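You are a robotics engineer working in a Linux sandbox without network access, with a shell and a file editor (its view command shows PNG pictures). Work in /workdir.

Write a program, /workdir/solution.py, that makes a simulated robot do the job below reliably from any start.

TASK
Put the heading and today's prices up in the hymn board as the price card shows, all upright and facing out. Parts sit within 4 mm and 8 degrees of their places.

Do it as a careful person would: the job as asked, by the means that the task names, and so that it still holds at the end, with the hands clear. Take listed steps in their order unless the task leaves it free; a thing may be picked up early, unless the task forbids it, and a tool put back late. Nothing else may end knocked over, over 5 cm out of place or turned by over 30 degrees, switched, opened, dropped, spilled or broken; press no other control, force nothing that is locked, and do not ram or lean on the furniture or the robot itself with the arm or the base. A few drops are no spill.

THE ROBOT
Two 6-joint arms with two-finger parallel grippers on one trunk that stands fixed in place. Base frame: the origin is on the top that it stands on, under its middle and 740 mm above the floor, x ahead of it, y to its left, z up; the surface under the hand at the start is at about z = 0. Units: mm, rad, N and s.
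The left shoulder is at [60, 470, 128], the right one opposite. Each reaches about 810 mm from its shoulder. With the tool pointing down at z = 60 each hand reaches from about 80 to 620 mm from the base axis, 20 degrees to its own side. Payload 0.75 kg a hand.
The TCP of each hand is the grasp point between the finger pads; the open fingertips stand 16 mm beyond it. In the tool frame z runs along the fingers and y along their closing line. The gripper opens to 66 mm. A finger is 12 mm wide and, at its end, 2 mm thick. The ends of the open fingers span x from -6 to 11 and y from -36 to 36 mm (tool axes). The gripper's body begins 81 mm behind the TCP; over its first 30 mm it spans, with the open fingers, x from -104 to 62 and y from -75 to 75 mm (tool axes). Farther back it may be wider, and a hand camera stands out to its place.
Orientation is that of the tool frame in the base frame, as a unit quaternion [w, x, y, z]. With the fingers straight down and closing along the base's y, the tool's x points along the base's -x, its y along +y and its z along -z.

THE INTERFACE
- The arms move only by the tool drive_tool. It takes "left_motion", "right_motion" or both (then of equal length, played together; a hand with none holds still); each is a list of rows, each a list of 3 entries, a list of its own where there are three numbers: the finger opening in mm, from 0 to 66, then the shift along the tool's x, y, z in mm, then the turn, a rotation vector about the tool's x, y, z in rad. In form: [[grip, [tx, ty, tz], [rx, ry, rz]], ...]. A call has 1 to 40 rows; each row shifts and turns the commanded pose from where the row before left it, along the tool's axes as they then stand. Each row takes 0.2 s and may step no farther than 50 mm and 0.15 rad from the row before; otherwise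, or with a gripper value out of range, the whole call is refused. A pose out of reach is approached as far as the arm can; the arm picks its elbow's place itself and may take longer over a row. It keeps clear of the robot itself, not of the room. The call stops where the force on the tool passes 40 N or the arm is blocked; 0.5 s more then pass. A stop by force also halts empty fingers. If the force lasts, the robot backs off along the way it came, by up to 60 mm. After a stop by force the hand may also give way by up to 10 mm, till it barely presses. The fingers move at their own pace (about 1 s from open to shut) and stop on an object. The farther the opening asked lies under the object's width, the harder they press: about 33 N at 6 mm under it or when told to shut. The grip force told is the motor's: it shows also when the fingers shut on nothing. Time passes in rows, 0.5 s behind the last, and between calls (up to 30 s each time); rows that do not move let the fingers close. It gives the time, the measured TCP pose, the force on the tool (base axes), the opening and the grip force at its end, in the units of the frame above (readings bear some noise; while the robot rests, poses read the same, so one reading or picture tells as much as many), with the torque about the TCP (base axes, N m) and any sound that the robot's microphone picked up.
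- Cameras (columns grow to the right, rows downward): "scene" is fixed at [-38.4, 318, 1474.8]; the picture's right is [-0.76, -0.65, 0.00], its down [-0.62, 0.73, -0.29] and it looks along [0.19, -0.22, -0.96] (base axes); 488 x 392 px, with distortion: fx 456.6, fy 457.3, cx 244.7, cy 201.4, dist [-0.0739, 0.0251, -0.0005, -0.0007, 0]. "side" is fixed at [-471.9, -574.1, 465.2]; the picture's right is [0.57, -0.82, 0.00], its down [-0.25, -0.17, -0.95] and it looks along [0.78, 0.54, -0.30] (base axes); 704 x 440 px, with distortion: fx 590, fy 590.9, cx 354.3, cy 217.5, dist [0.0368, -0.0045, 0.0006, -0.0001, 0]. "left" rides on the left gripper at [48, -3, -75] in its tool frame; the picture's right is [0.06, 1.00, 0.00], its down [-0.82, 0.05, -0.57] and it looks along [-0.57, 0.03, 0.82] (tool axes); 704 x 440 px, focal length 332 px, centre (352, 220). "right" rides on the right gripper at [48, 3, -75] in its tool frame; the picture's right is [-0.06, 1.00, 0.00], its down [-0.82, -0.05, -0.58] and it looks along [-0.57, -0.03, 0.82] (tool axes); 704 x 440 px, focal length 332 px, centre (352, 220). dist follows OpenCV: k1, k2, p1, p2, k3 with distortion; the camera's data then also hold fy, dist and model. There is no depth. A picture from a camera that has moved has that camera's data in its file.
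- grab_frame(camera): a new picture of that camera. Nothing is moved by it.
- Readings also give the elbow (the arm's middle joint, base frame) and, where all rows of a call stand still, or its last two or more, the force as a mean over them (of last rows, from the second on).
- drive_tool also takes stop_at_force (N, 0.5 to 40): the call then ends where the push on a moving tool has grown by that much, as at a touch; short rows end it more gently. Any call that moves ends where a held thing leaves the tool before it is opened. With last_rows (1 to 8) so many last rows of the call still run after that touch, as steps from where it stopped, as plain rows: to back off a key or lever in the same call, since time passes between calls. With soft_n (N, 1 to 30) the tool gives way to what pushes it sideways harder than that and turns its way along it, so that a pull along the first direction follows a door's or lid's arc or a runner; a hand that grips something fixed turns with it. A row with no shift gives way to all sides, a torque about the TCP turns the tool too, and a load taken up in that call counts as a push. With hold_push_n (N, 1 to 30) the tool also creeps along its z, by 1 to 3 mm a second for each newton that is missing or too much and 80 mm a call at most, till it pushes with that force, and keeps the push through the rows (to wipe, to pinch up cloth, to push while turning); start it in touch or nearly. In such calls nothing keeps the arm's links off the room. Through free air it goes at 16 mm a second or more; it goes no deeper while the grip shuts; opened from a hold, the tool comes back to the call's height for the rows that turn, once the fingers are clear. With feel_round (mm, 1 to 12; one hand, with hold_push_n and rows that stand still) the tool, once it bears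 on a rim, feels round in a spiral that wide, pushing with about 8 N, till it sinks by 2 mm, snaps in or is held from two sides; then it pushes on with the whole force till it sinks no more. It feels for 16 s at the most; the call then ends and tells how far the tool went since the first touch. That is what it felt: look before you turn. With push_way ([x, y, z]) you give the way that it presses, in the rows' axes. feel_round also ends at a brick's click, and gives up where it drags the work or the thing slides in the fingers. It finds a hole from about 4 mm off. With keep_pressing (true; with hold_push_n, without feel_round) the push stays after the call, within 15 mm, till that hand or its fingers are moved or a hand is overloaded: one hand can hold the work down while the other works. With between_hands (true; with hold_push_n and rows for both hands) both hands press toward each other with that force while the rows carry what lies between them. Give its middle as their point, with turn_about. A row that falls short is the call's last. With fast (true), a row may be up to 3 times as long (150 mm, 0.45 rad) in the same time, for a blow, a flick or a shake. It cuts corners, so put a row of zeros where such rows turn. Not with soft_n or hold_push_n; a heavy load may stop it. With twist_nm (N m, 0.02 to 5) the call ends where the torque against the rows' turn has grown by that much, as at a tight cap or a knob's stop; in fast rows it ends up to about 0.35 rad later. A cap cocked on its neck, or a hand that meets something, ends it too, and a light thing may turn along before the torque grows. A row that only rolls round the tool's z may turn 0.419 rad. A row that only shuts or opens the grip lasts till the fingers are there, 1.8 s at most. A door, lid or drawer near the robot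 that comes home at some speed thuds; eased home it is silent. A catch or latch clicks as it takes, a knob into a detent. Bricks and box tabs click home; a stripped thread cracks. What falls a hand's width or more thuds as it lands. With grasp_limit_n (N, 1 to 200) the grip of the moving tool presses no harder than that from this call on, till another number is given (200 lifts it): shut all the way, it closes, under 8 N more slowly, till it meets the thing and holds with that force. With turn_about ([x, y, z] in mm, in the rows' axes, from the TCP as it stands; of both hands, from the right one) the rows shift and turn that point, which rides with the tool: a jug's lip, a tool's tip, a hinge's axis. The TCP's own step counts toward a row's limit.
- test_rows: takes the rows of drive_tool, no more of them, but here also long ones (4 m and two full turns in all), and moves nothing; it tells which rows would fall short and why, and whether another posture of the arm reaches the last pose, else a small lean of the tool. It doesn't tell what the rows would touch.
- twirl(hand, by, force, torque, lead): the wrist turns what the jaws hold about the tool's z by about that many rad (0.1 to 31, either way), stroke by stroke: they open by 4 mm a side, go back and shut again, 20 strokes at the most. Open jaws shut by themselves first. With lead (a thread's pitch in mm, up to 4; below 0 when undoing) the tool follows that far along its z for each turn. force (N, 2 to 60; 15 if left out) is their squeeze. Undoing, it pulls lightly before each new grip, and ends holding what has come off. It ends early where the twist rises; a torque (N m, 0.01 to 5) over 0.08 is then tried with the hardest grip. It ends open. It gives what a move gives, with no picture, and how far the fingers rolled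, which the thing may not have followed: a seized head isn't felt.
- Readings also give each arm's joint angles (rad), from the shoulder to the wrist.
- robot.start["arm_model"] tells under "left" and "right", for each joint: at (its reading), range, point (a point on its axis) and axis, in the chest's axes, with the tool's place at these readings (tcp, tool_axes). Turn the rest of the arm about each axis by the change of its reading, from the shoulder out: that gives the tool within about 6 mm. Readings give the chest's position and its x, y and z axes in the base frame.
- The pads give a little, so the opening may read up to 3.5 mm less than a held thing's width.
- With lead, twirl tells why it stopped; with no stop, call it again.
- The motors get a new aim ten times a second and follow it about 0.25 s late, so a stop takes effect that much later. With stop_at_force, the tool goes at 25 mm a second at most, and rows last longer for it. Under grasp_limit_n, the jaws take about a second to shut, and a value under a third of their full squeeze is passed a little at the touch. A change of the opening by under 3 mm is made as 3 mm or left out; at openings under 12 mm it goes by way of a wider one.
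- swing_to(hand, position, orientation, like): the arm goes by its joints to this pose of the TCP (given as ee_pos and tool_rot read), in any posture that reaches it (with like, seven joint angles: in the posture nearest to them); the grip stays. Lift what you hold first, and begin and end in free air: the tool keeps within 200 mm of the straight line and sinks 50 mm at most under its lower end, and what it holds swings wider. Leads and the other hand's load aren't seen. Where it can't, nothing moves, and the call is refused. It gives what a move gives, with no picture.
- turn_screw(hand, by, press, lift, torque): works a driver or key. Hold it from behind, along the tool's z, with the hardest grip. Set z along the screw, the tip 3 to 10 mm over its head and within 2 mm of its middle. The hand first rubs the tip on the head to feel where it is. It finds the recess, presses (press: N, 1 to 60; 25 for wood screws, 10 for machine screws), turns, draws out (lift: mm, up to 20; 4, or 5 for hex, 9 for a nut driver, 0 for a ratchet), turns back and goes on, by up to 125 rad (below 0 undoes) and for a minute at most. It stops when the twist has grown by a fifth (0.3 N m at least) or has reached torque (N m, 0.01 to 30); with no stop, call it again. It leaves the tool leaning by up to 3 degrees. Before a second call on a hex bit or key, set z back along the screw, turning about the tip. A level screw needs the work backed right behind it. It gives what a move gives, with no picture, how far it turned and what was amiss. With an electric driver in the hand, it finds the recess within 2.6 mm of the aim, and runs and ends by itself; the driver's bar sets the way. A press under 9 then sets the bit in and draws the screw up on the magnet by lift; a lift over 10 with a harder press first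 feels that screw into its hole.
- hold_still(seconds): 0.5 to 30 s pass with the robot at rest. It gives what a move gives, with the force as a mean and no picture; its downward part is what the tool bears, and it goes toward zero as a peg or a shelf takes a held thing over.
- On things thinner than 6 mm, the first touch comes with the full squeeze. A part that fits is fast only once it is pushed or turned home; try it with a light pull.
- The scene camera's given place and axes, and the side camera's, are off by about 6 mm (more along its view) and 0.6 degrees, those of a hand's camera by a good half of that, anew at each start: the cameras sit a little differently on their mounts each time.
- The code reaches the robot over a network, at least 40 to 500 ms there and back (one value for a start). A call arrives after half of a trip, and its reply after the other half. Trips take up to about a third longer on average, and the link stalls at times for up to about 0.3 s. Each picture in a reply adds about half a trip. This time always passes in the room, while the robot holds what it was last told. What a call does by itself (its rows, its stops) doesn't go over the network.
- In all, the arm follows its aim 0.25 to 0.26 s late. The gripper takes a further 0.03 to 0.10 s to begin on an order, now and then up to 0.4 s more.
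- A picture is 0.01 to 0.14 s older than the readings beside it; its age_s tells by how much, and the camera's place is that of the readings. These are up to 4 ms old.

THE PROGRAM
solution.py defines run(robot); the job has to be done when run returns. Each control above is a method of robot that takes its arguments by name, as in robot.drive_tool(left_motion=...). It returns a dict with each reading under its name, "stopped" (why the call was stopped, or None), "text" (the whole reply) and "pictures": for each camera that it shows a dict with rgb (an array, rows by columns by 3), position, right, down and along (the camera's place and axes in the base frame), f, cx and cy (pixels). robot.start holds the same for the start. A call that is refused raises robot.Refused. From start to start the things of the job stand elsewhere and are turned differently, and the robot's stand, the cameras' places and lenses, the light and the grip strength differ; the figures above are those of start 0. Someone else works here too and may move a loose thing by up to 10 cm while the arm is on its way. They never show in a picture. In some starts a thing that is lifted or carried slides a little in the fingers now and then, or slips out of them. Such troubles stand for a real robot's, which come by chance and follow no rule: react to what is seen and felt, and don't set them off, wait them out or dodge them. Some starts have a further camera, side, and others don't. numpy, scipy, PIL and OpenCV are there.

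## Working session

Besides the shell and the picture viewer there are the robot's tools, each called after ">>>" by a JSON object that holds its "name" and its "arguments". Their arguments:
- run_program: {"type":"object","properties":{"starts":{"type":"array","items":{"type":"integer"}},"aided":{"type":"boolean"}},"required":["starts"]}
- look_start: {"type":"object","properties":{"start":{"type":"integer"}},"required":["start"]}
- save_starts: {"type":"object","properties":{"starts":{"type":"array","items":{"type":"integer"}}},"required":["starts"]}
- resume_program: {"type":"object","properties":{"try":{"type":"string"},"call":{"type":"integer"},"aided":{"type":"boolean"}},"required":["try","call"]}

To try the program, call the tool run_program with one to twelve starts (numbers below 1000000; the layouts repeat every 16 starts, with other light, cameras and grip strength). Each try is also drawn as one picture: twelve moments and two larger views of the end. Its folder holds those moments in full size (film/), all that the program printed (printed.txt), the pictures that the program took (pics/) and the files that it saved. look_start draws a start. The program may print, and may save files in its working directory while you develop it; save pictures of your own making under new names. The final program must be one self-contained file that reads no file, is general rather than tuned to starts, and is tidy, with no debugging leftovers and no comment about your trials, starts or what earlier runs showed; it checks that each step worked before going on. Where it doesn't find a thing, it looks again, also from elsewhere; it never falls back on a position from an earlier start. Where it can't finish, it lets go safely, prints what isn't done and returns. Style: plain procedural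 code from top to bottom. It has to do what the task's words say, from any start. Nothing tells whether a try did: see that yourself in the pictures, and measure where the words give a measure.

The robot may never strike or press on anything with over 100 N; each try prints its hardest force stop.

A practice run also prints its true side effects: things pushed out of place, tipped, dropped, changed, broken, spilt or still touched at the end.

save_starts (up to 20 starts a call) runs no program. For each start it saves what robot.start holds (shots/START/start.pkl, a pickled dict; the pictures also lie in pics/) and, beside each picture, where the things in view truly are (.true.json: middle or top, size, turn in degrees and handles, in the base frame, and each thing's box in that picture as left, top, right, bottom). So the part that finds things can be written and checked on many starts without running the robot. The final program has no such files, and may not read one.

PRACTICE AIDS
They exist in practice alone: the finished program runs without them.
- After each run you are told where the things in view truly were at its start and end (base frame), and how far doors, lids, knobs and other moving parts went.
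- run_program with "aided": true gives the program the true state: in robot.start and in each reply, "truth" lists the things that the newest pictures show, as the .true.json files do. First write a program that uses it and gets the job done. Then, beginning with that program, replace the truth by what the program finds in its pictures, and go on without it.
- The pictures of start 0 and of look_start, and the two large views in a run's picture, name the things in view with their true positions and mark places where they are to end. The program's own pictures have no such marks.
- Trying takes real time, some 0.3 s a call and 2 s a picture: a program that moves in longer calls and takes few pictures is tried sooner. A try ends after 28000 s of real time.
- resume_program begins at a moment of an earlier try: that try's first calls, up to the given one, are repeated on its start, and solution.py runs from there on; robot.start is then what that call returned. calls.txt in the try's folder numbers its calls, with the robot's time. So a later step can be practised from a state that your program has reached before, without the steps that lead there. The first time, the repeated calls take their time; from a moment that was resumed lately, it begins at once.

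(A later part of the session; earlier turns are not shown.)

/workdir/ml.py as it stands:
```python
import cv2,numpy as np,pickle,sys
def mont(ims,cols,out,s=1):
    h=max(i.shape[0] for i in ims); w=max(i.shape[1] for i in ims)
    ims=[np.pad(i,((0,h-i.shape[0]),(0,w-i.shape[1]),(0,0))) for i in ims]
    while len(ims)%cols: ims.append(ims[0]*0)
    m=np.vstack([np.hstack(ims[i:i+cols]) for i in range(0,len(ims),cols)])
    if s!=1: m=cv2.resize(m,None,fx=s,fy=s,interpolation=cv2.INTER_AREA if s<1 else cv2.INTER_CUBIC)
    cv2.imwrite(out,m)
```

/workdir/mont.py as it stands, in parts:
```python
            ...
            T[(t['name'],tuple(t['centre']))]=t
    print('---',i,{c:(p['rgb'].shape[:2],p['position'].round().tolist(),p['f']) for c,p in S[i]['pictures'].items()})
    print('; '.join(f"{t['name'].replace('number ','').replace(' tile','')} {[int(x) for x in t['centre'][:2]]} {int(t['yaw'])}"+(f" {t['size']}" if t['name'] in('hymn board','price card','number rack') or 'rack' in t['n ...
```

View /workdir/v/a.png

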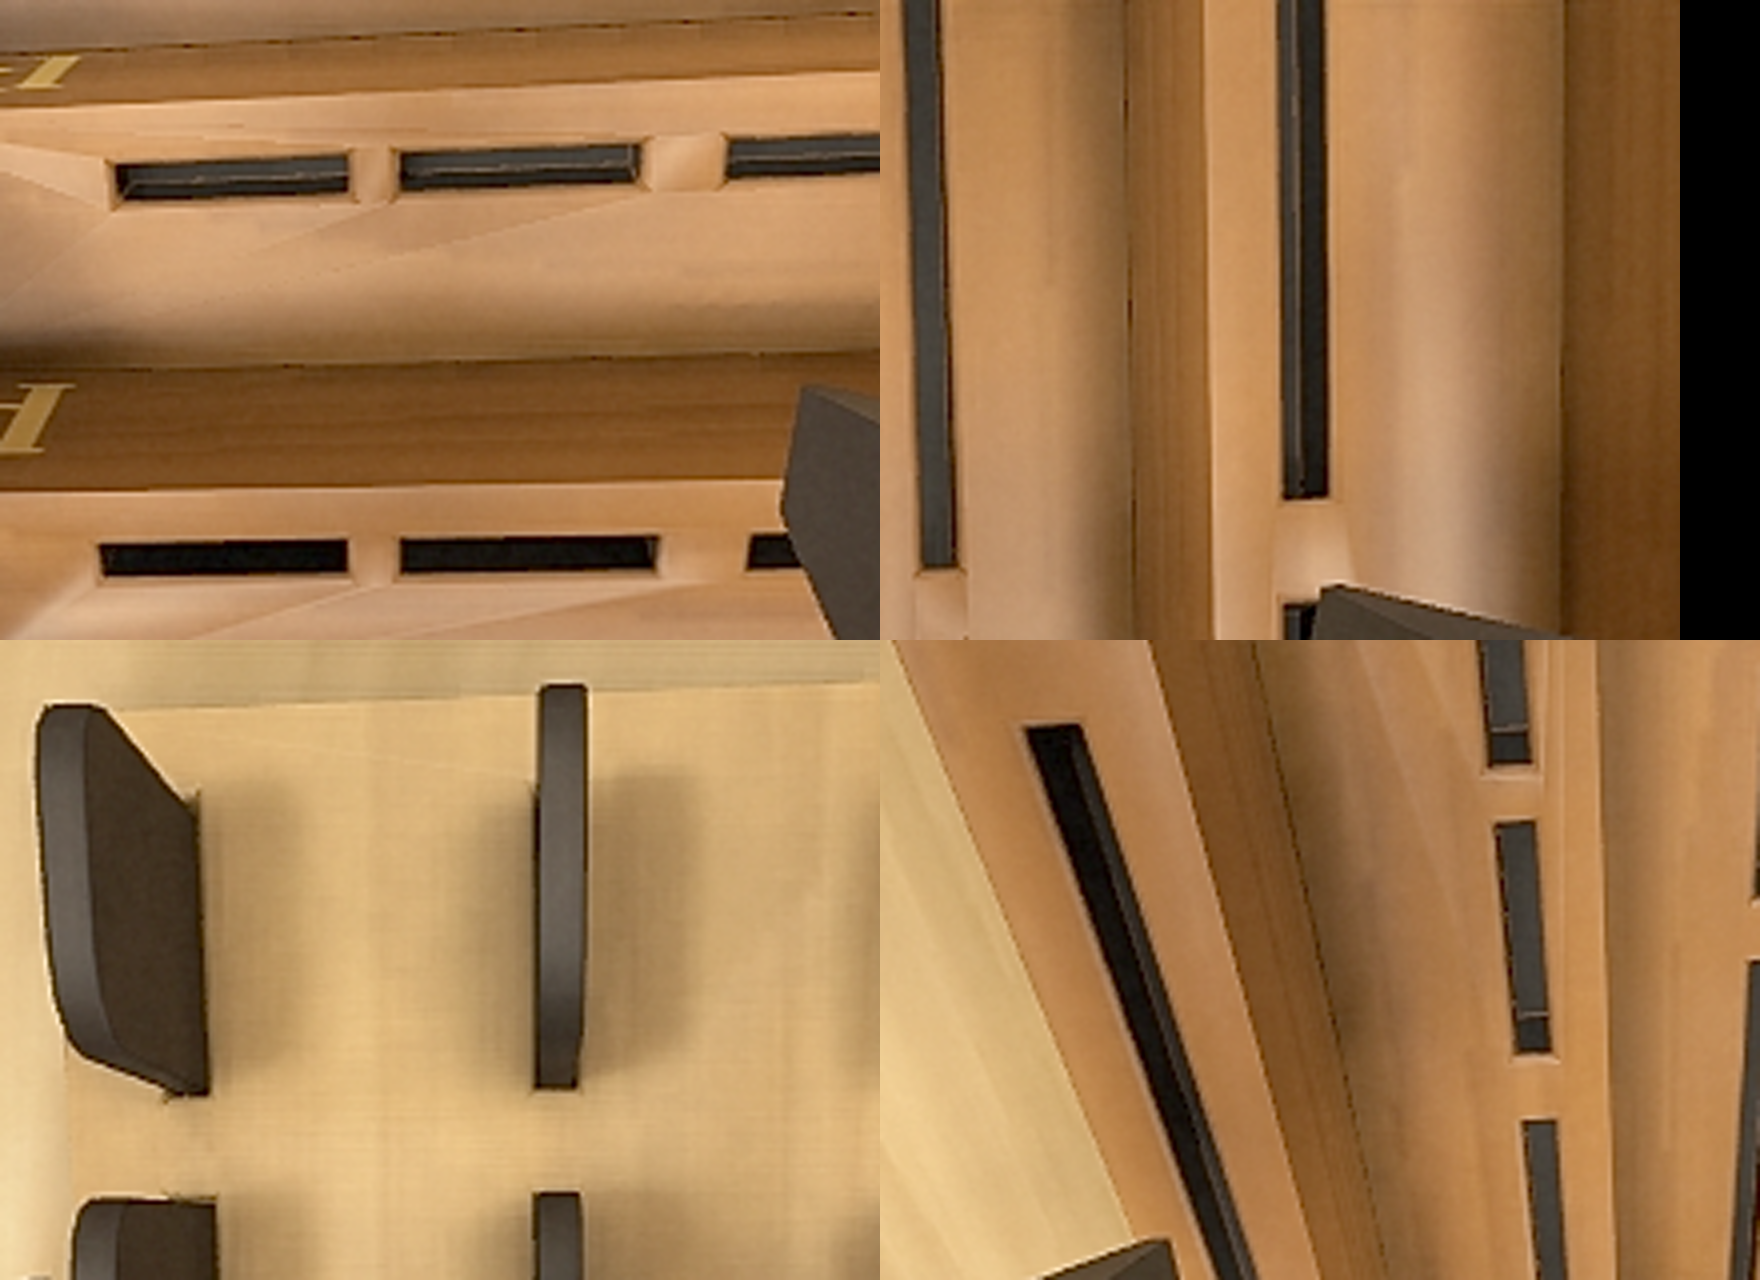

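View /workdir/v/b.png

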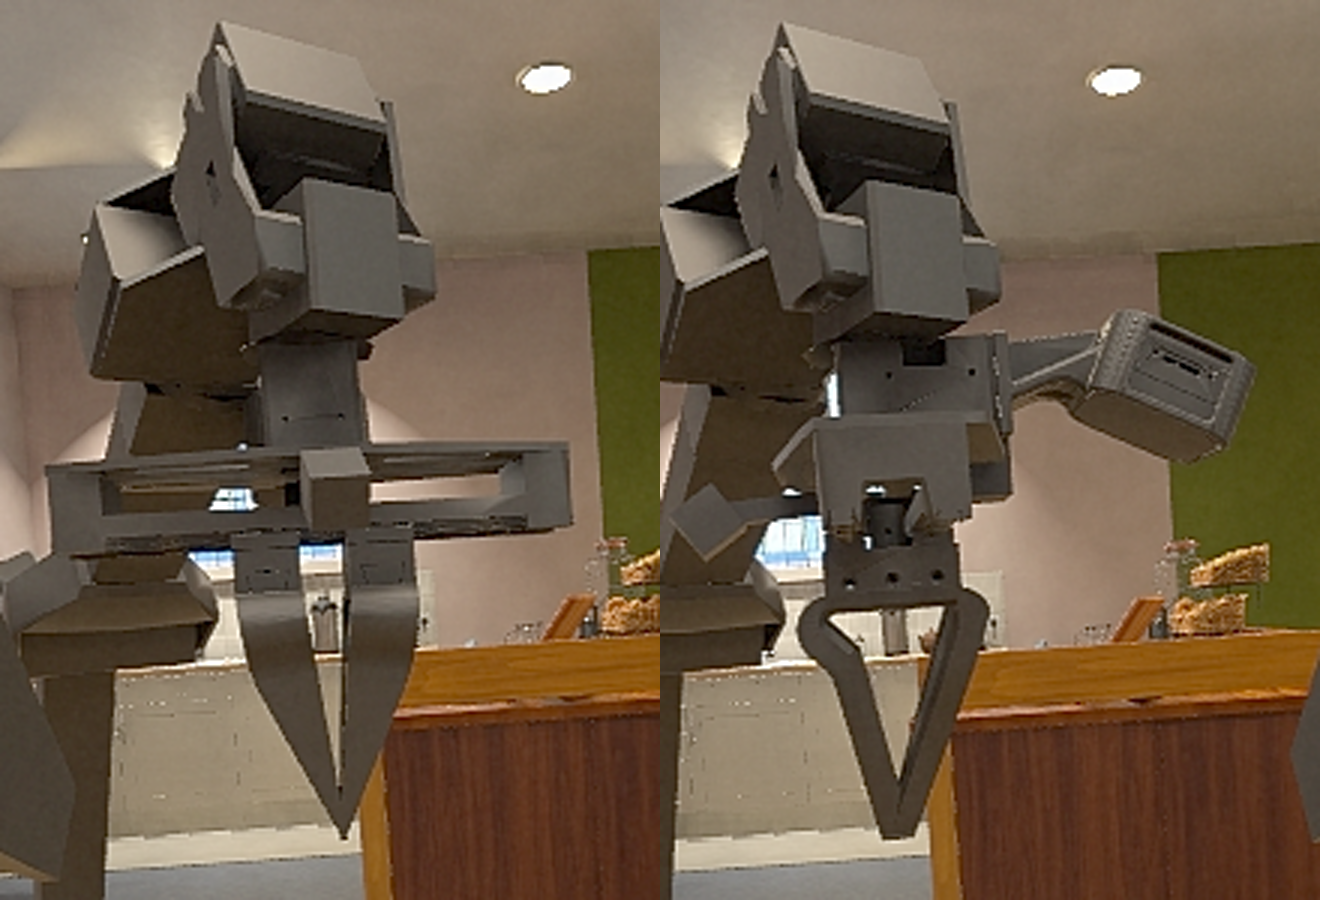

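```bash
cd /workdir; cat > blobs.py <<'E'
from ml import *
L=pickle.load(open('runs/003_start0/log.pkl','rb'))
for i in [1,2,3,4,5,15]:
    im=L[i][2]['pictures'][L[i][1]]['rgb']
    m=(im[:,:,0]<85)&(im[:,:,0].astype(int)-im[:,:,2]<28)
    m=cv2.morphologyEx(m.astype(np.uint8),cv2.MORPH_CLOSE,np.ones((3,3)))
    n,lab,st,c=cv2.connectedComponentsWithStats(m)
    print(i)
    for k in range(1,n):
        if 60<st[k,4]<6000:
            P=np.argwhere(lab==k)[:,::-1].astype(float); mu=P.mean(0); u,s,vt=np.linalg.svd(P-mu,full_matrices=False); t=(P-mu)@vt[0]
            if s[0]/s[1]>3: print('   ',(mu+(t.min()-.3)*vt[0]).round(1),(mu+(t.max()+.3)*vt[0]).round(1),round(len(P)/np.ptp(t),1))
E
python3 blobs.py
```

```text
1
    [117.7  -6.8] [-2.5 39.3] 14.7
    [647.5  22.9] [476.5  33.3] 9.1
    [455.5  34.4] [398.5  37.6] 8.7
    [385.5  38.5] [330.6  41.4] 9.0
    [190.5  53.9] [ 42.1 111.4] 6.7
    [666.4 115.1] [484.6 122.7] 8.1
    [223.5 116.6] [ 72.1 170.4] 10.5
    [462.4 123.6] [402.5 126. ] 7.9
    [389.3 126.5] [330.6 128.8] 8.2
2
    [379.4   6.8] [434.5   3.1] 9.2
    [456.6   3.1] [5.493e+02 3.000e-01] 4.3
    [366.5   7.6] [312.5  11. ] 8.7
    [130.6  22.3] [-2.7 76. ] 14.7
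    [645.4  82.2] [461.6  89.6] 8.8
    [438.4  90.5] [379.6  92.5] 8.7
    [366.3  93.4] [308.7  95.3] 8.4
    [173.7  97.4] [ 18.3 154.7] 8.7
    [208.5 157.7] [ 53.1 208.2] 12.7
    [638.7 181.3] [662.3 183.9] 3.8
    [366.3 188.3] [304.7 189.7] 8.0
    [379.8 188.8] [443.4 187.3] 8.2
    [ 32.8 364.6] [ 19.  389.3] 3.8
    [293.6 428.2] [321.5 435.1] 7.7
3
    [288.4  -0.5] [294.4  67.2] 5.7
    [342.8  -0.4] [345.4  57.4] 6.6
    [ 4.214e+02 -4.000e-01] [420.   44.4] 9.5
    [546.   -1.1] [524.9 159.6] 12.1
    [419.6  70.6] [418.  137.4] 8.8
    [346.3  80.6] [348.7 134.2] 5.9
    [296.2  86.5] [300.3 131.5] 5.4
    [301.  140.5] [304.9 182.4] 5.2
    [349.2 145.6] [351.3 193.4] 5.8
    [417.8 151.6] [416.2 209.4] 7.9
    [364.2 294.9] [404.3 423.9] 7.6
    [421.1 303.1] [447.5 399.4] 3.5
    [320.3 305.7] [324.7 358.5] 11.0
    [331.6 345. ] [357.6 432.5] 11.5
4
    [379.4  -0.4] [384.5 141.3] 7.1
    [ 4.749e+02 -3.000e-01] [476.1 124.3] 10.5
    [ 6.41e+02 -5.00e-01] [636.1 183.2] 15.3
    [319.1  13.6] [325.8 152.2] 5.6
    [385.4 162.6] [386.5 219.3] 7.4
    [326.6 170.7] [328.4 216.2] 5.4
    [328.8 226.6] [331.  272.2] 6.0
    [386.9 231.7] [388.8 286.4] 6.9
    [477.5 238.7] [477.5 308.3] 10.1
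    [400.4 410. ] [406.8 440.2] 7.2
5
    [334.1  -0.6] [337.   40.6] 9.3
    [457.1  -0.8] [449.6  40.6] 5.9
    [406.2  17.4] [402.2  72.5] 7.1
    [222.1  30. ] [292.8 241. ] 9.5
    [338.1  55.4] [343.1 112.6] 7.9
    [429.9 153.6] [446.9  57.3] 4.4
    [401.1  89.6] [394.  185.4] 5.2
    [344.5 130.5] [352.2 222.5] 5.1
    [703.8 184.5] [605.4 180.7] 3.8
    [375.5 310.6] [308.5 313.5] 8.7
    [239.1 309.1] [212.9 441.9] 24.1
15
    [220.7  -0.8] [204.5 146.6] 9.8
    [389.8  -0.7] [379.8  50.5] 4.6
    [319.7  28. ] [310.3  89.5] 6.2
    [428.1  34.7] [419.   76.3] 3.2
    [377.3  64.4] [368.3 112.4] 4.3
    [416.5  88.8] [408.3 127.4] 2.7
    [306.3 113.7] [281.9 268.6] 5.8
    [364.3 132.8] [340.8 258.3] 4.1
    [393.8 195.3] [404.5 145.6] 2.2
    [393.5 197.8] [382.8 249.5] 3.0
    [196.4 346.2] [131.8 433.2] 3.9
    [246.9 351.7] [183.5 439.7] 8.7
    [284.  373.8] [232.7 444.3] 13.0
```

```bash
cd /workdir; cat > ba0.py <<'E'
from ml import *
from scipy.optimize import least_squares
from scipy.spatial.transform import Rotation as Rot
L=pickle.load(open('runs/003_start0/log.pkl','rb'))
# (pic,row,end idx,px) ends: 0,1 slat; 2,3 d1; 4,5 d2
O=[(1,1,0,647.5,22.9),(1,1,1,476.5,33.3),(1,1,2,455.5,34.4),(1,1,3,398.5,37.6),(1,1,4,385.5,38.5),(1,1,5,330.6,41.4),
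(1,2,0,666.4,115.1),(1,2,1,484.6,122.7),(1,2,2,462.4,123.6),(1,2,3,402.5,126),(1,2,4,389.3,126.5),(1,2,5,330.6,128.8),(1,3,1,349,226),
(2,0,3,379.4,6.8),(2,0,4,366.5,7.6),(2,0,5,312.5,11),(2,1,0,645.4,82.2),(2,1,1,461.6,89.6),(2,1,2,438.4,90.5),(2,1,3,379.6,92.5),(2,1,4,366.3,93.4),(2,1,5,308.7,95.3),
(2,2,2,443.4,187.3),(2,2,3,379.8,188.8),(2,2,4,366.3,188.3),(2,2,5,304.7,189.7),(2,3,1,320,297),
(3,0,1,294.4,67.2),(3,0,2,296.2,86.5),(3,0,3,300.3,131.5),(3,0,4,301,140.5),(3,0,5,304.9,182.4),(3,1,1,345.4,57.4),(3,1,2,346.3,80.6),(3,1,3,348.7,134.2),(3,1,4,349.2,145.6),(3,1,5,351.3,193.4),
(3,2,1,420,44.4),(3,2,2,419.6,70.6),(3,2,3,418,137.4),(3,2,4,417.8,151.6),(3,2,5,416.2,209.4),
(4,0,0,319.1,13.6),(4,0,1,325.8,152.2),(4,0,2,326.6,170.7),(4,0,3,328.4,216.2),(4,0,4,328.8,226.6),(4,0,5,331,272.2),(4,1,1,384.5,141.3),(4,1,2,385.4,162.6),(4,1,3,386.5,219.3),(4,1,4,386.9,231.7),(4,1,5,388.8,286.4),(4,2,1,476.1,124.3),(4,2,5,477.5,308.3),
(5,3,1,222.1,30),(5,3,0,292.8,241),(5,2,4,337,40.6),(5,2,3,338.1,55.4),(5,2,2,343.1,112.6),(5,2,1,344.5,130.5),(5,2,0,352.2,222.5),(5,1,3,406.2,17.4),(5,1,2,402.2,72.5),(5,1,1,401.1,89.6),(5,1,0,394,185.4),(5,0,2,449.6,40.6),(5,0,1,446.9,57.3),(5,0,0,429.9,153.6),
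(15,2,3,319.7,28),(15,2,2,310.3,89.5),(15,2,1,306.3,113.7),(15,2,0,281.9,268.6),(15,1,3,377.3,64.4),(15,1,2,368.3,112.4),(15,1,1,364.3,132.8),(15,1,0,340.8,258.3),(15,0,3,416.5,88.8),(15,0,2,408.3,127.4),(15,0,0,382.8,249.5)]
pics=sorted({o[0] for o in O})
Rb=Rot.from_euler('z',-90,degrees=True).as_matrix(); pb=np.array([247,48,0.])
def cam(i):
    p=L[i][2]['pictures'][L[i][1]]; return np.c_[p['right'],p['down'],p['along']],p['position']
def pt(g,row,e):
    if row==3: return np.array([g[12+e],g[10],g[11]])
    return np.array([g[4+e],g[0]+g[1]*row,g[2]+g[3]*row])
def res(x):
    g=x[:14]; r=[]
    for i,row,e,a,b in O:
        k=14+6*pics.index(i); R,p=cam(i); R=Rot.from_rotvec(x[k:k+3]).as_matrix()@R; p=p+x[k+3:k+6]
        c=R.T@(Rb@pt(g,row,e)+pb-p); r+=[331.9*c[0]/c[2]+352-.5-a,331.9*c[1]/c[2]+220-.5-b]
    r+=list((x[14:].reshape(-1,6)/[.1,.1,.1,8,8,8]).ravel()); r+=[g[12]+g[13],(g[5]-g[4]-121.5)*3]
    return np.array(r)
x0=np.r_[-70,50,26,56,-130,-10,10,52,62,105,80,190,-85,85,np.zeros(6*len(pics))]
s=least_squares(res,x0,loss='soft_l1'); print(s.x[:14].round(1)); d=s.x[14:].reshape(-1,6).copy(); d[:,:3]*=57.3; print(d.round(1)); print(np.abs(s.fun).round(1))
E
python3 ba0.py
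```

```text
[ -79.6   50.7   23.4   52.2 -133.1  -11.6    4.6   46.9   56.5   99.4
   73.   179.6  -86.7   86.6]
[[-2.6  0.  -0.2  0.4 -6.1 -0.1]
 [-2.3  0.   0.1  1.8 -6.6 -0.3]
 [-2.4  0.2  0.6 -2.7 -0.7 -2.5]
 [-2.5  0.1  1.2 -3.3  1.6 -2.9]
 [-1.9 -0.1  0.4  5.7 -3.2  0.4]
 [-0.7  2.5  7.5 -1.2 -2.   6.5]]
[0.1 0.  0.4 0.3 0.4 0.1 0.3 0.1 0.7 0.1 0.1 0.3 0.2 0.1 0.6 0.2 0.4 0.1
 0.1 0.  0.2 0.  0.1 0.2 0.4 0.2 0.2 0.2 0.2 0.1 0.3 0.1 0.2 0.1 0.4 0.3
 0.4 0.3 0.  0.  0.1 0.4 0.  0.  0.3 0.6 0.3 0.  0.3 0.6 0.1 0.1 0.2 0.4
 0.2 0.5 0.  0.4 0.  0.2 0.2 0.5 0.1 0.1 0.3 0.7 0.2 0.5 0.2 0.3 0.2 0.3
 0.2 0.1 0.3 0.6 0.  0.8 0.1 0.2 0.1 0.1 0.2 0.1 0.3 0.1 0.2 0.4 0.2 0.3
 0.1 0.2 0.1 0.1 0.1 0.3 0.1 0.1 0.3 0.6 0.2 0.2 0.2 0.1 0.  0.1 0.  0.3
 0.  0.1 0.1 0.4 0.  0.2 0.1 0.4 0.2 0.2 0.1 0.5 0.1 0.6 0.1 0.7 0.  0.1
 0.1 0.2 0.1 0.3 0.1 0.2 0.1 0.2 0.2 0.3 0.1 0.1 0.1 0.2 0.4 0.8 0.1 0.6
 0.2 0.1 0.3 0.7 0.  0.7 0.5 1.4 0.2 0.2 0.  1.2 0.4 1.2 0.5 1.3 0.4 0.
 0.  0.  0.8 0.  0.4 0.  0.  0.2 0.8 0.  0.4 0.  0.1 0.3 0.1 0.3 0.4 0.
 0.2 0.4 0.2 0.4 0.3 0.  0.1 0.7 0.4 0.1 0.1 0.4 1.3 0.2 0.3 0.8 0.1 0. ]
```

```bash
cd /workdir; cat > kin.py <<'E'
import numpy as np, pickle, json, glob
from scipy.spatial.transform import Rotation as Rot
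def rot(v):
    v=np.asarray(v,float); a=np.linalg.norm(v)
    if a<1e-12: return np.eye(3)
    k=v/a; K=np.array([[0,-k[2],k[1]],[k[2],0,-k[0]],[-k[1],k[0],0]]); return np.eye(3)+np.sin(a)*K+(1-np.cos(a))*K@K
def rvec(R): return Rot.from_matrix(R).as_rotvec()
def pose(p=(0,0,0),R=np.eye(3)):
    T=np.eye(4); T[:3,:3]=R; T[:3,3]=p; return T
def inv(T): return pose(-T[:3,:3].T@T[:3,3],T[:3,:3].T)
def q2R(q): return Rot.from_quat([q[1],q[2],q[3],q[0]]).as_matrix()
def R2q(R):
    q=Rot.from_matrix(R).as_quat(); return [float(q[3]),float(q[0]),float(q[1]),float(q[2])]
J=[0,1,3,4,5,6]
def arm(start,h):
    m=start['arm_model'][h]; c=np.array(start['chest position'])
    ax=np.array(m['axis'])[J]; ax/=np.linalg.norm(ax,axis=1)[:,None]
    return dict(at=np.array(m['at'])[J],axis=ax,point=np.array(m['point'])[J]+c,range=np.array(m['range'])[J],tool=pose(np.array(m['tcp'])+c,Rot.from_matrix(np.array(m['tool_axes']).T).as_matrix()))
def fk(a,q,jac=False):
    T=np.eye(4); A=[];P=[]
    for w,p,d in zip(a['axis'],a['point'],q-a['at']):
        A.append(T[:3,:3]@w); P.append(T[:3,:3]@p+T[:3,3]); R=rot(w*d); T=T@pose(p-R@p,R)
    T=T@a['tool']
    if not jac: return T
    A=np.array(A);P=np.array(P)
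    return T,np.r_[np.cross(A,T[:3,3]-P).T,A.T]
def ik(a,T,q,n=40):
    q=np.array(q,float); W=np.array([1,1,1,200,200,200.])
    for i in range(n):
        F,Jm=fk(a,q,True); e=np.r_[T[:3,3]-F[:3,3],rvec(T[:3,:3]@F[:3,:3].T)]*W
        if np.abs(e).max()<.005: break
        Jm=Jm*W[:,None]; d=np.linalg.solve(Jm.T@Jm+25*np.eye(6),Jm.T@e); q+=d*min(1,.4/np.abs(d).max())
    q[5]=(q[5]+np.pi)%(2*np.pi)-np.pi
    return q,np.abs(e).max()
def seed(h,T):
    s=1 if h=='left' else -1
    w=T[:3,3]-200*T[:3,2]; az=np.arctan2(w[1]-s*470,w[0]-60); xa=np.arctan2(T[1,0],T[0,0])
    return np.array([-s*az,0,1.5,0,1.6,s*((xa-az)%(2*np.pi)-np.pi)])
def things(i):
    T={}
    for f in glob.glob(f'shots/{i}/pics/*.true.json'):
        for t in json.load(open(f))['things']: T[(t['name'],tuple(t['centre']))]=t
    return list(T.values())
def frame(t,z=0): return pose([t['centre'][0],t['centre'][1],z],rot([0,0,np.radians(t['yaw'])]))
def grip(h,tilt):
    s=1 if h=='left' else -1
    x=np.array([s,0,0.]); z=np.array([0,0,-1.]); return pose(R=np.c_[x,np.cross(z,x),z]@rot([0,np.radians(tilt),0]))
E
cat > reach.py <<'E'
from kin import *
for i in range(16):
    S=pickle.load(open(f'shots/{i}/start.pkl','rb')); Th=things(i); g=lambda n:[t for t in Th if t['name']==n][0]
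    B=frame(g('hymn board')); N=frame(g('number zero tile')); SR=frame(g('doughnut slat'))
    def rng(h,Ts):
        a=arm(S,h); ok=[]
        for tilt in range(0,61,5):
            good=True
            for T in Ts:
                T=T@grip(h,tilt); q,e=ik(a,T,seed(h,T))
                if e>.1 or (q<a['range'][:,0]+[.05,.05,.3,.05,.05,.15]).any() or (q>a['range'][:,1]-.15).any() or q[4]<.3: good=False
            if good: ok.append(tilt)
        return f'{ok[0]:2d}-{ok[-1]:2d}'+('*' if len(ok)!=(ok[-1]-ok[0])/5+1 else ' ') if ok else ' none '
    o=[]
    for k in range(3): o.append(rng('left',[B@pose([-72,-79+50*k,25+52*k+42+d]) for d in(0,45)]))
    o.append('H '+rng('left',[B@pose([0,72,181+60+d]) for d in(0,35)])+' Hr '+rng('right',[B@pose([0,72,181+60+d]) for d in(0,35)])+' | ')
    for k in range(3): o.append(rng('right',[B@pose([26,-79+50*k,25+52*k+42+d]) for d in(0,45)]))
    o.append('| SR')
    for v in(-100,0,50,100): o.append(rng('left',[SR@pose([0,v,60+d]) for d in(0,70)]))
    o.append('| NR')
    for u,v in((-60,60),(0,60),(-60,0),(0,0),(-60,-60),(60,-60)): o.append(rng('right',[N@pose([u,v,60+d]) for d in(0,70)]))
    print(f'{i:2d}',' '.join(o))
E
python3 reach.py
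```

```text
 0  0-60   0-60   0-60  H  5-60  Hr 25-60  |  10-60*  0-60   5-60  | SR  0-60   0-60   0-60   0-60  | NR  0-60   0-60   0-60   0-60   0-60   0-60 
 1  0-60   0-60   0-60  H 30-60  Hr  5-60  |  10-60*  0-60   0-60  | SR  0-60   0-60   0-60   0-60  | NR  0-60   0-60   0-60   0-60   0-60   0-60 
 2  0-60   0-60   0-60  H  5-60  Hr 30-60  |   5-60*  0-60   5-60  | SR  0-60   0-60   0-60   0-60  | NR  0-60   0-60   0-60   0-60   0-60   0-60 
 3  0-60   0-60   0-60  H 15-60  Hr 45-60  |   0-60   5-60  20-60  | SR  0-60   0-60   0-60   0-60  | NR  0-60   0-60   0-60   0-60   0-60   0-60 
 4  0-60   0-60   0-60  H 15-60  Hr 45-60  |   0-60   0-60  20-60  | SR  0-60   0-60   0-60   0-60  | NR  0-60   0-60   5-60*  0-60   none   none 
 5  0-60   0-60   0-60  H  0-60  Hr 35-60  |   none  40-45  25-55  | SR  0-60   0-60   0-60   0-60  | NR  0-60   0-60   0-60   0-60   0-60   0-60 
 6  0-60   0-60   0-60  H 10-60  Hr 30-60  |   0-60   0-60   5-60  | SR  0-60   0-60   0-60   0-60  | NR  0-60   0-60   0-60   0-60   0-60   0-60 
 7  none  20-60*  0-60  H  0-60  Hr 40-60  |  10-60*  5-60  15-60  | SR  0-60   0-60   0-60   0-60  | NR  0-60*  0-60   none   none   none  25-30 
 8  0-60   0-60   5-60  H 40-60  Hr 10-60  |   0-60   0-60   0-60  | SR  0-60   0-60   0-60   0-60  | NR  0-60   0-60   0-60   0-60   0-60   0-60 
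 9  0-60   0-60   0-60  H  5-60  Hr 30-60  |  25-35   0-60*  5-60  | SR  0-60   0-60   0-60   0-60  | NR  0-60   0-60   0-60   0-60  30-30  10-35 
10  0-60   0-60   0-60  H 35-60  Hr  5-60  |   0-60   0-60   0-60  | SR 10-45   0-60   0-60   0-60  | NR  0-60   0-60   0-60   0-60   0-60   0-60 
11  0-60   0-60   0-60  H 15-60  Hr 50-60  |   0-60   0-60  20-60  | SR  0-60   0-60   0-60   0-60  | NR  0-60   0-60   0-60   0-60   0-60   0-60 
12 15-60*  0-60   0-60  H 30-60  Hr 15-60  |   0-60   0-60   0-60  | SR  0-60   0-60   0-60   0-60  | NR  0-60   0-60   0-60   0-60   0-60   0-60 
13  0-60   0-60   0-60  H 10-60  Hr 30-60  |  20-40   0-60   5-60  | SR  0-60   0-60   0-60   0-60  | NR  0-60   0-60   0-60   0-60   0-60   0-60 
14  0-60   0-60   0-60  H 15-60  Hr 15-60  |  10-60*  0-60   0-60  | SR  0-45   0-60   0-60   0-60  | NR  0-60   0-60   0-60   0-60   0-60   0-60 
15  0-60   0-60   0-60  H  5-60  Hr 40-60  |   0-60   0-60  15-60  | SR  0-60   0-60   0-60   0-60  | NR  0-60   0-60   0-60   0-60   0-60   0-60 
```

```bash
cd /workdir; cat > mv.py <<'E'
def near(h,tilt):
    s=-1 if h=='left' else 1
    x=np.array([s,0,0.]); z=np.array([0,0,-1.]); return pose(R=np.c_[x,np.cross(z,x),z]@rot([0,-np.radians(tilt),0]))
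class H: pass
def mk(robot,h):
    o=H(); o.h=h; o.a=arm(robot.start,h); o.grip=66; upd(o,robot.start); o.cmd=o.T.copy(); o.qc=o.q.copy(); return o
def upd(o,r):
    o.r=r; o.T=pose(r[o.h+'_ee_pos'],q2R(r[o.h+'_tool_rot'])); o.q=np.array(r[o.h+'_joint angles'])[J]
def swing(robot,o,T):
    q,e=ik(o.a,T,seed(o.h,T))
    if e>.1: print('no ik'); return False
    try: r=robot.swing_to(hand=o.h,position=[float(x) for x in T[:3,3]],orientation=R2q(T[:3,:3]),like=[float(x) for x in np.insert(q,2,0)])
    except robot.Refused as ex: print('refused',ex); return False
    upd(o,r); o.cmd=T.copy(); o.qc=q; return True
def drive(robot,o,Ts,**kw):
    rows=[]
    for T in Ts:
        D=inv(o.cmd)@T; rows.append([float(o.grip),[float(x) for x in D[:3,3]],[float(x) for x in rvec(D[:3,:3])]]); o.cmd=T.copy()
    r=robot.drive_tool(**{o.h+'_motion':rows},**kw); upd(o,r); o.qc=ik(o.a,o.cmd,o.qc)[0]; return r
def driveq(robot,o,qs,**kw): return drive(robot,o,[fk(o.a,q) for q in qs],**kw)
E
cat > e2.py <<'E'
def run(robot):
    LOG=[]; FR=[]
    Th=robot.start['truth']; Th=Th['things'] if isinstance(Th,dict) else Th
    g=lambda n:[t for t in Th if t['name']==n][0]
    B=frame(g('hymn board')); N=frame(g('number zero tile')); SR=frame(g('doughnut slat'))
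    A={h:mk(robot,h) for h in('left','right')}
    def pic(o,tag):
        r=robot.grab_frame(camera=o.h); LOG.append(dict(tag=tag,h=o.h,pic=r['pictures'][o.h],r={k:v for k,v in o.r.items() if k not in('pictures','truth')},qc=o.qc.copy(),cmd=o.cmd.copy()))
    def fr(o,tag): FR.append(dict(tag=tag,h=o.h,r={k:v for k,v in o.r.items() if k not in('pictures','truth')},qc=o.qc.copy(),cmd=o.cmd.copy()))
    park={'left':pose([300,420,300],rot([0,0,-np.pi/2]))@near('left',10),'right':pose([260,-420,300],rot([0,0,-np.pi/2]))@near('right',10)}
    for h in A: swing(robot,A[h],park[h])
    LOG.append(dict(tag='scene',pic=robot.grab_frame(camera='scene')['pictures']['scene']))
    for h,u0 in(('left',-72),('right',50)):
        o=A[h]
        for (u,v,z,t) in [(u0,-30,280,15),(u0,-60,230,10),(u0,-79,160,10),(u0,-79,120,0),(u0,-79,120,20),(u0,-29,170,10),(u0,21,220,20),(u0*.4,72,285,35)]:
            if swing(robot,o,B@pose([u,v,z])@near(h,t)): fr(o,'swing'); pic(o,'board')
        swing(robot,o,B@pose([u0,-30,270])@near(h,15))
        swing(robot,o,B@pose([u0,-40,210])@near(h,10)); q0=o.qc.copy(); fr(o,'swing'); pic(o,'hyst')
        for sg,n in((1,8),(-1,16),(1,16),(-1,8)):
            for i in range(n):
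                driveq(robot,o,[o.qc+sg*np.array([.003,.004,.004,.006,.006,.006])]); fr(o,'ramp')
            pic(o,'hyst')
        for j in range(6):
            for sg in(1,-1):
                d=np.zeros(6); d[j]=sg*.04
                driveq(robot,o,[q0+d/2,q0+d,q0+d,q0+d/2,q0]); fr(o,'ret%d'%j); pic(o,'hyst')
        swing(robot,o,B@pose([u0,-30,280])@near(h,15))
        swing(robot,o,park[h])
        F=SR if h=='left' else N
        for (u,v,z,t) in [(0,0,220,0),(0,0,150,0),(0,0,140,15),(0,-50,130,5),(0,50,150,10)]:
            if swing(robot,o,F@pose([u,v,z])@near(h,t)): fr(o,'swing'); pic(o,'rack')
        for gp in(30,6,0,66):
            o.grip=gp; drive(robot,o,[o.cmd]); pic(o,'grip')
        swing(robot,o,park[h])
    pickle.dump(dict(LOG=LOG,FR=FR,start={k:v for k,v in robot.start.items() if k!='pictures'}),open('log.pkl','wb'))
E
cat kin.py mv.py e2.py > solution.py
```

```text
(no output)
```

>>> {"name": "run_program", "arguments": {"starts": [0,8,4], "aided": true}}

```text
start 0: the program ran to its end; ended at 212 s after 235 calls; force stops 0; side effects: none; picture: runs/004_start0/film.png
truly, at the start (base frame, mm): hymn board middle [247.0, 48.0, 111.0], turned -90.0 degrees; heading board middle [422.0, 335.0, 50.0], turned -116.0 degrees; tea slat middle [377.0, 358.0, 38.0], turned -116.0 degrees; number eight tile middle [297.0, -199.0, 38.0], turned -75.0 degrees; number zero tile middle [254.0, -272.0, 38.0], turned -75.0 degrees; coffee slat middle [243.0, 424.0, 38.0], turned -116.0 degrees; number nine tile middle [211.0, -345.0, 38.0], turned -75.0 degrees; number five tile middle [312.0, -257.0, 38.0], turned -75.0 degrees; doughnut slat middle [332.0, 380.0, 38.0], turned -116.0 degrees; number six tile middle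 [239.0, -214.0, 38.0], turned -75.0 degrees; number five tile middle [181.0, -229.0, 38.0], turned -75.0 degrees; number two tile middle [327.0, -315.0, 38.0], turned -75.0 degrees; number seven tile middle [269.0, -330.0, 38.0], turned -75.0 degrees; number three tile middle [196.0, -287.0, 38.0], turned -75.0 degrees; number rack middle [254.0, -272.0, 9.0], turned -75.0 degrees; price card middle [546.0, -310.0, 133.0], turned -108.0 degrees
truly, at the end (base frame, mm): hymn board middle [247.0, 48.0, 111.0], turned -90.0 degrees; heading board middle [422.0, 335.0, 50.0], turned -116.0 degrees; tea slat middle [377.0, 358.0, 38.0], turned -116.0 degrees; number eight tile middle [297.0, -199.0, 38.0], turned -75.0 degrees; number zero tile middle [254.0, -272.0, 38.0], turned -75.0 degrees; coffee slat middle [243.0, 424.0, 38.0], turned -116.0 degrees; number nine tile middle [211.0, -345.0, 38.0], turned -75.0 degrees; number five tile middle [312.0, -257.0, 38.0], turned -75.0 degrees; doughnut slat middle [332.0, 380.0, 38.0], turned -116.0 degrees; number six tile middle [239.0, -214.0, 38.0], turned -75.0 degrees; number five tile middle [181.0, -229.0, 38.0], turned -75.0 degrees; cocoa slat middle [287.0, 402.0, 38.0], turned -116.0 degrees; number seven tile middle [269.0, -330.0, 38.0], turned -75.0 degrees; number two tile middle [327.0, -315.0, 38.0], turned -75.0 degrees; slat rack middle [332.0, 380.0, 9.0], turned -116.0 degrees; number three tile middle [196.0, -287.0, 38.0], turned -75.0 degrees

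start 8: the program ran to its end; ended at 220 s after 235 calls; force stops 0; side effects: none; picture: runs/004_start8/film.png
truly, at the start (base frame, mm): hymn board middle [309.0, -59.0, 111.0], turned -94.0 degrees; heading board middle [383.0, 269.0, 50.0], turned -89.0 degrees; tea slat middle [333.0, 269.0, 38.0], turned -89.0 degrees; number eight tile middle [333.0, -294.0, 38.0], turned -83.0 degrees; number zero tile middle [281.0, -361.0, 38.0], turned -83.0 degrees; coffee slat middle [183.0, 267.0, 38.0], turned -89.0 degrees; number nine tile middle [229.0, -428.0, 38.0], turned -83.0 degrees; number five tile middle [341.0, -353.0, 38.0], turned -83.0 degrees; doughnut slat middle [283.0, 268.0, 38.0], turned -89.0 degrees; number six tile middle [274.0, -301.0, 38.0], turned -83.0 degrees; number five tile middle [214.0, -308.0, 38.0], turned -83.0 degrees; number two tile middle [348.0, -413.0, 38.0], turned -83.0 degrees; number seven tile middle [288.0, -420.0, 38.0], turned -83.0 degrees; number three tile middle [221.0, -368.0, 38.0], turned -83.0 degrees; number rack middle [281.0, -361.0, 9.0], turned -83.0 degrees; price card middle [597.0, -448.0, 133.0], turned -87.0 degrees
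truly, at the end (base frame, mm): hymn board middle [309.0, -59.0, 111.0], turned -94.0 degrees; heading board middle [383.0, 269.0, 50.0], turned -89.0 degrees; tea slat middle [333.0, 269.0, 38.0], turned -89.0 degrees; number eight tile middle [333.0, -294.0, 38.0], turned -83.0 degrees; number zero tile middle [281.0, -361.0, 38.0], turned -83.0 degrees; coffee slat middle [183.0, 267.0, 38.0], turned -89.0 degrees; number nine tile middle [229.0, -428.0, 38.0], turned -83.0 degrees; number five tile middle [341.0, -353.0, 38.0], turned -83.0 degrees; doughnut slat middle [283.0, 268.0, 38.0], turned -89.0 degrees; number six tile middle [274.0, -301.0, 38.0], turned -83.0 degrees; number five tile middle [214.0, -308.0, 38.0], turned -83.0 degrees; number seven tile middle [288.0, -420.0, 38.0], turned -83.0 degrees; number three tile middle [221.0, -368.0, 38.0], turned -83.0 degrees; number two tile middle [348.0, -413.0, 38.0], turned -83.0 degrees; number rack middle [281.0, -361.0, 9.0], turned -83.0 degrees; cocoa slat middle [233.0, 267.0, 38.0], turned -89.0 degrees

start 4: the program ran to its end; ended at 221 s after 233 calls; force stops 0; side effects: none; picture: runs/004_start4/film.png
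truly, at the start (base frame, mm): hymn board middle [325.0, 55.0, 111.0], turned -86.0 degrees; heading board middle [381.0, 348.0, 50.0], turned -92.0 degrees; tea slat middle [332.0, 350.0, 38.0], turned -92.0 degrees; number eight tile middle [314.0, -237.0, 38.0], turned -115.0 degrees; number zero tile middle [234.0, -265.0, 38.0], turned -115.0 degrees; coffee slat middle [182.0, 355.0, 38.0], turned -92.0 degrees; number nine tile middle [154.0, -294.0, 38.0], turned -115.0 degrees; number five tile middle [288.0, -291.0, 38.0], turned -115.0 degrees; doughnut slat middle [282.0, 351.0, 38.0], turned -92.0 degrees; number six tile middle [260.0, -211.0, 38.0], turned -115.0 degrees; number five tile middle [206.0, -185.0, 38.0], turned -115.0 degrees; number three tile middle [180.0, -240.0, 38.0], turned -115.0 degrees; number rack middle [234.0, -265.0, 9.0], turned -115.0 degrees; number seven tile middle [208.0, -319.0, 38.0], turned -115.0 degrees; number two tile middle [263.0, -345.0, 38.0], turned -115.0 degrees; price card middle [577.0, -282.0, 133.0], turned -87.0 degrees
truly, at the end (base frame, mm): hymn board middle [325.0, 55.0, 111.0], turned -86.0 degrees; heading board middle [381.0, 348.0, 50.0], turned -92.0 degrees; tea slat middle [332.0, 350.0, 38.0], turned -92.0 degrees; number eight tile middle [314.0, -237.0, 38.0], turned -115.0 degrees; number zero tile middle [234.0, -265.0, 38.0], turned -115.0 degrees; coffee slat middle [182.0, 355.0, 38.0], turned -92.0 degrees; number nine tile middle [154.0, -294.0, 38.0], turned -115.0 degrees; number five tile middle [288.0, -291.0, 38.0], turned -115.0 degrees; doughnut slat middle [282.0, 351.0, 38.0], turned -92.0 degrees; number six tile middle [260.0, -211.0, 38.0], turned -115.0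 degrees; number five tile middle [206.0, -185.0, 38.0], turned -115.0 degrees; number two tile middle [263.0, -345.0, 38.0], turned -115.0 degrees; cocoa slat middle [232.0, 353.0, 38.0], turned -92.0 degrees; number seven tile middle [208.0, -319.0, 38.0], turned -115.0 degrees; slat rack middle [282.0, 351.0, 9.0], turned -92.0 degrees; number three tile middle [180.0, -240.0, 38.0], turned -115.0 degrees
no ik
```

```bash
ls /workdir/runs
```

```text
002_start1
003_start0
004_start0
004_start4
004_start8
```

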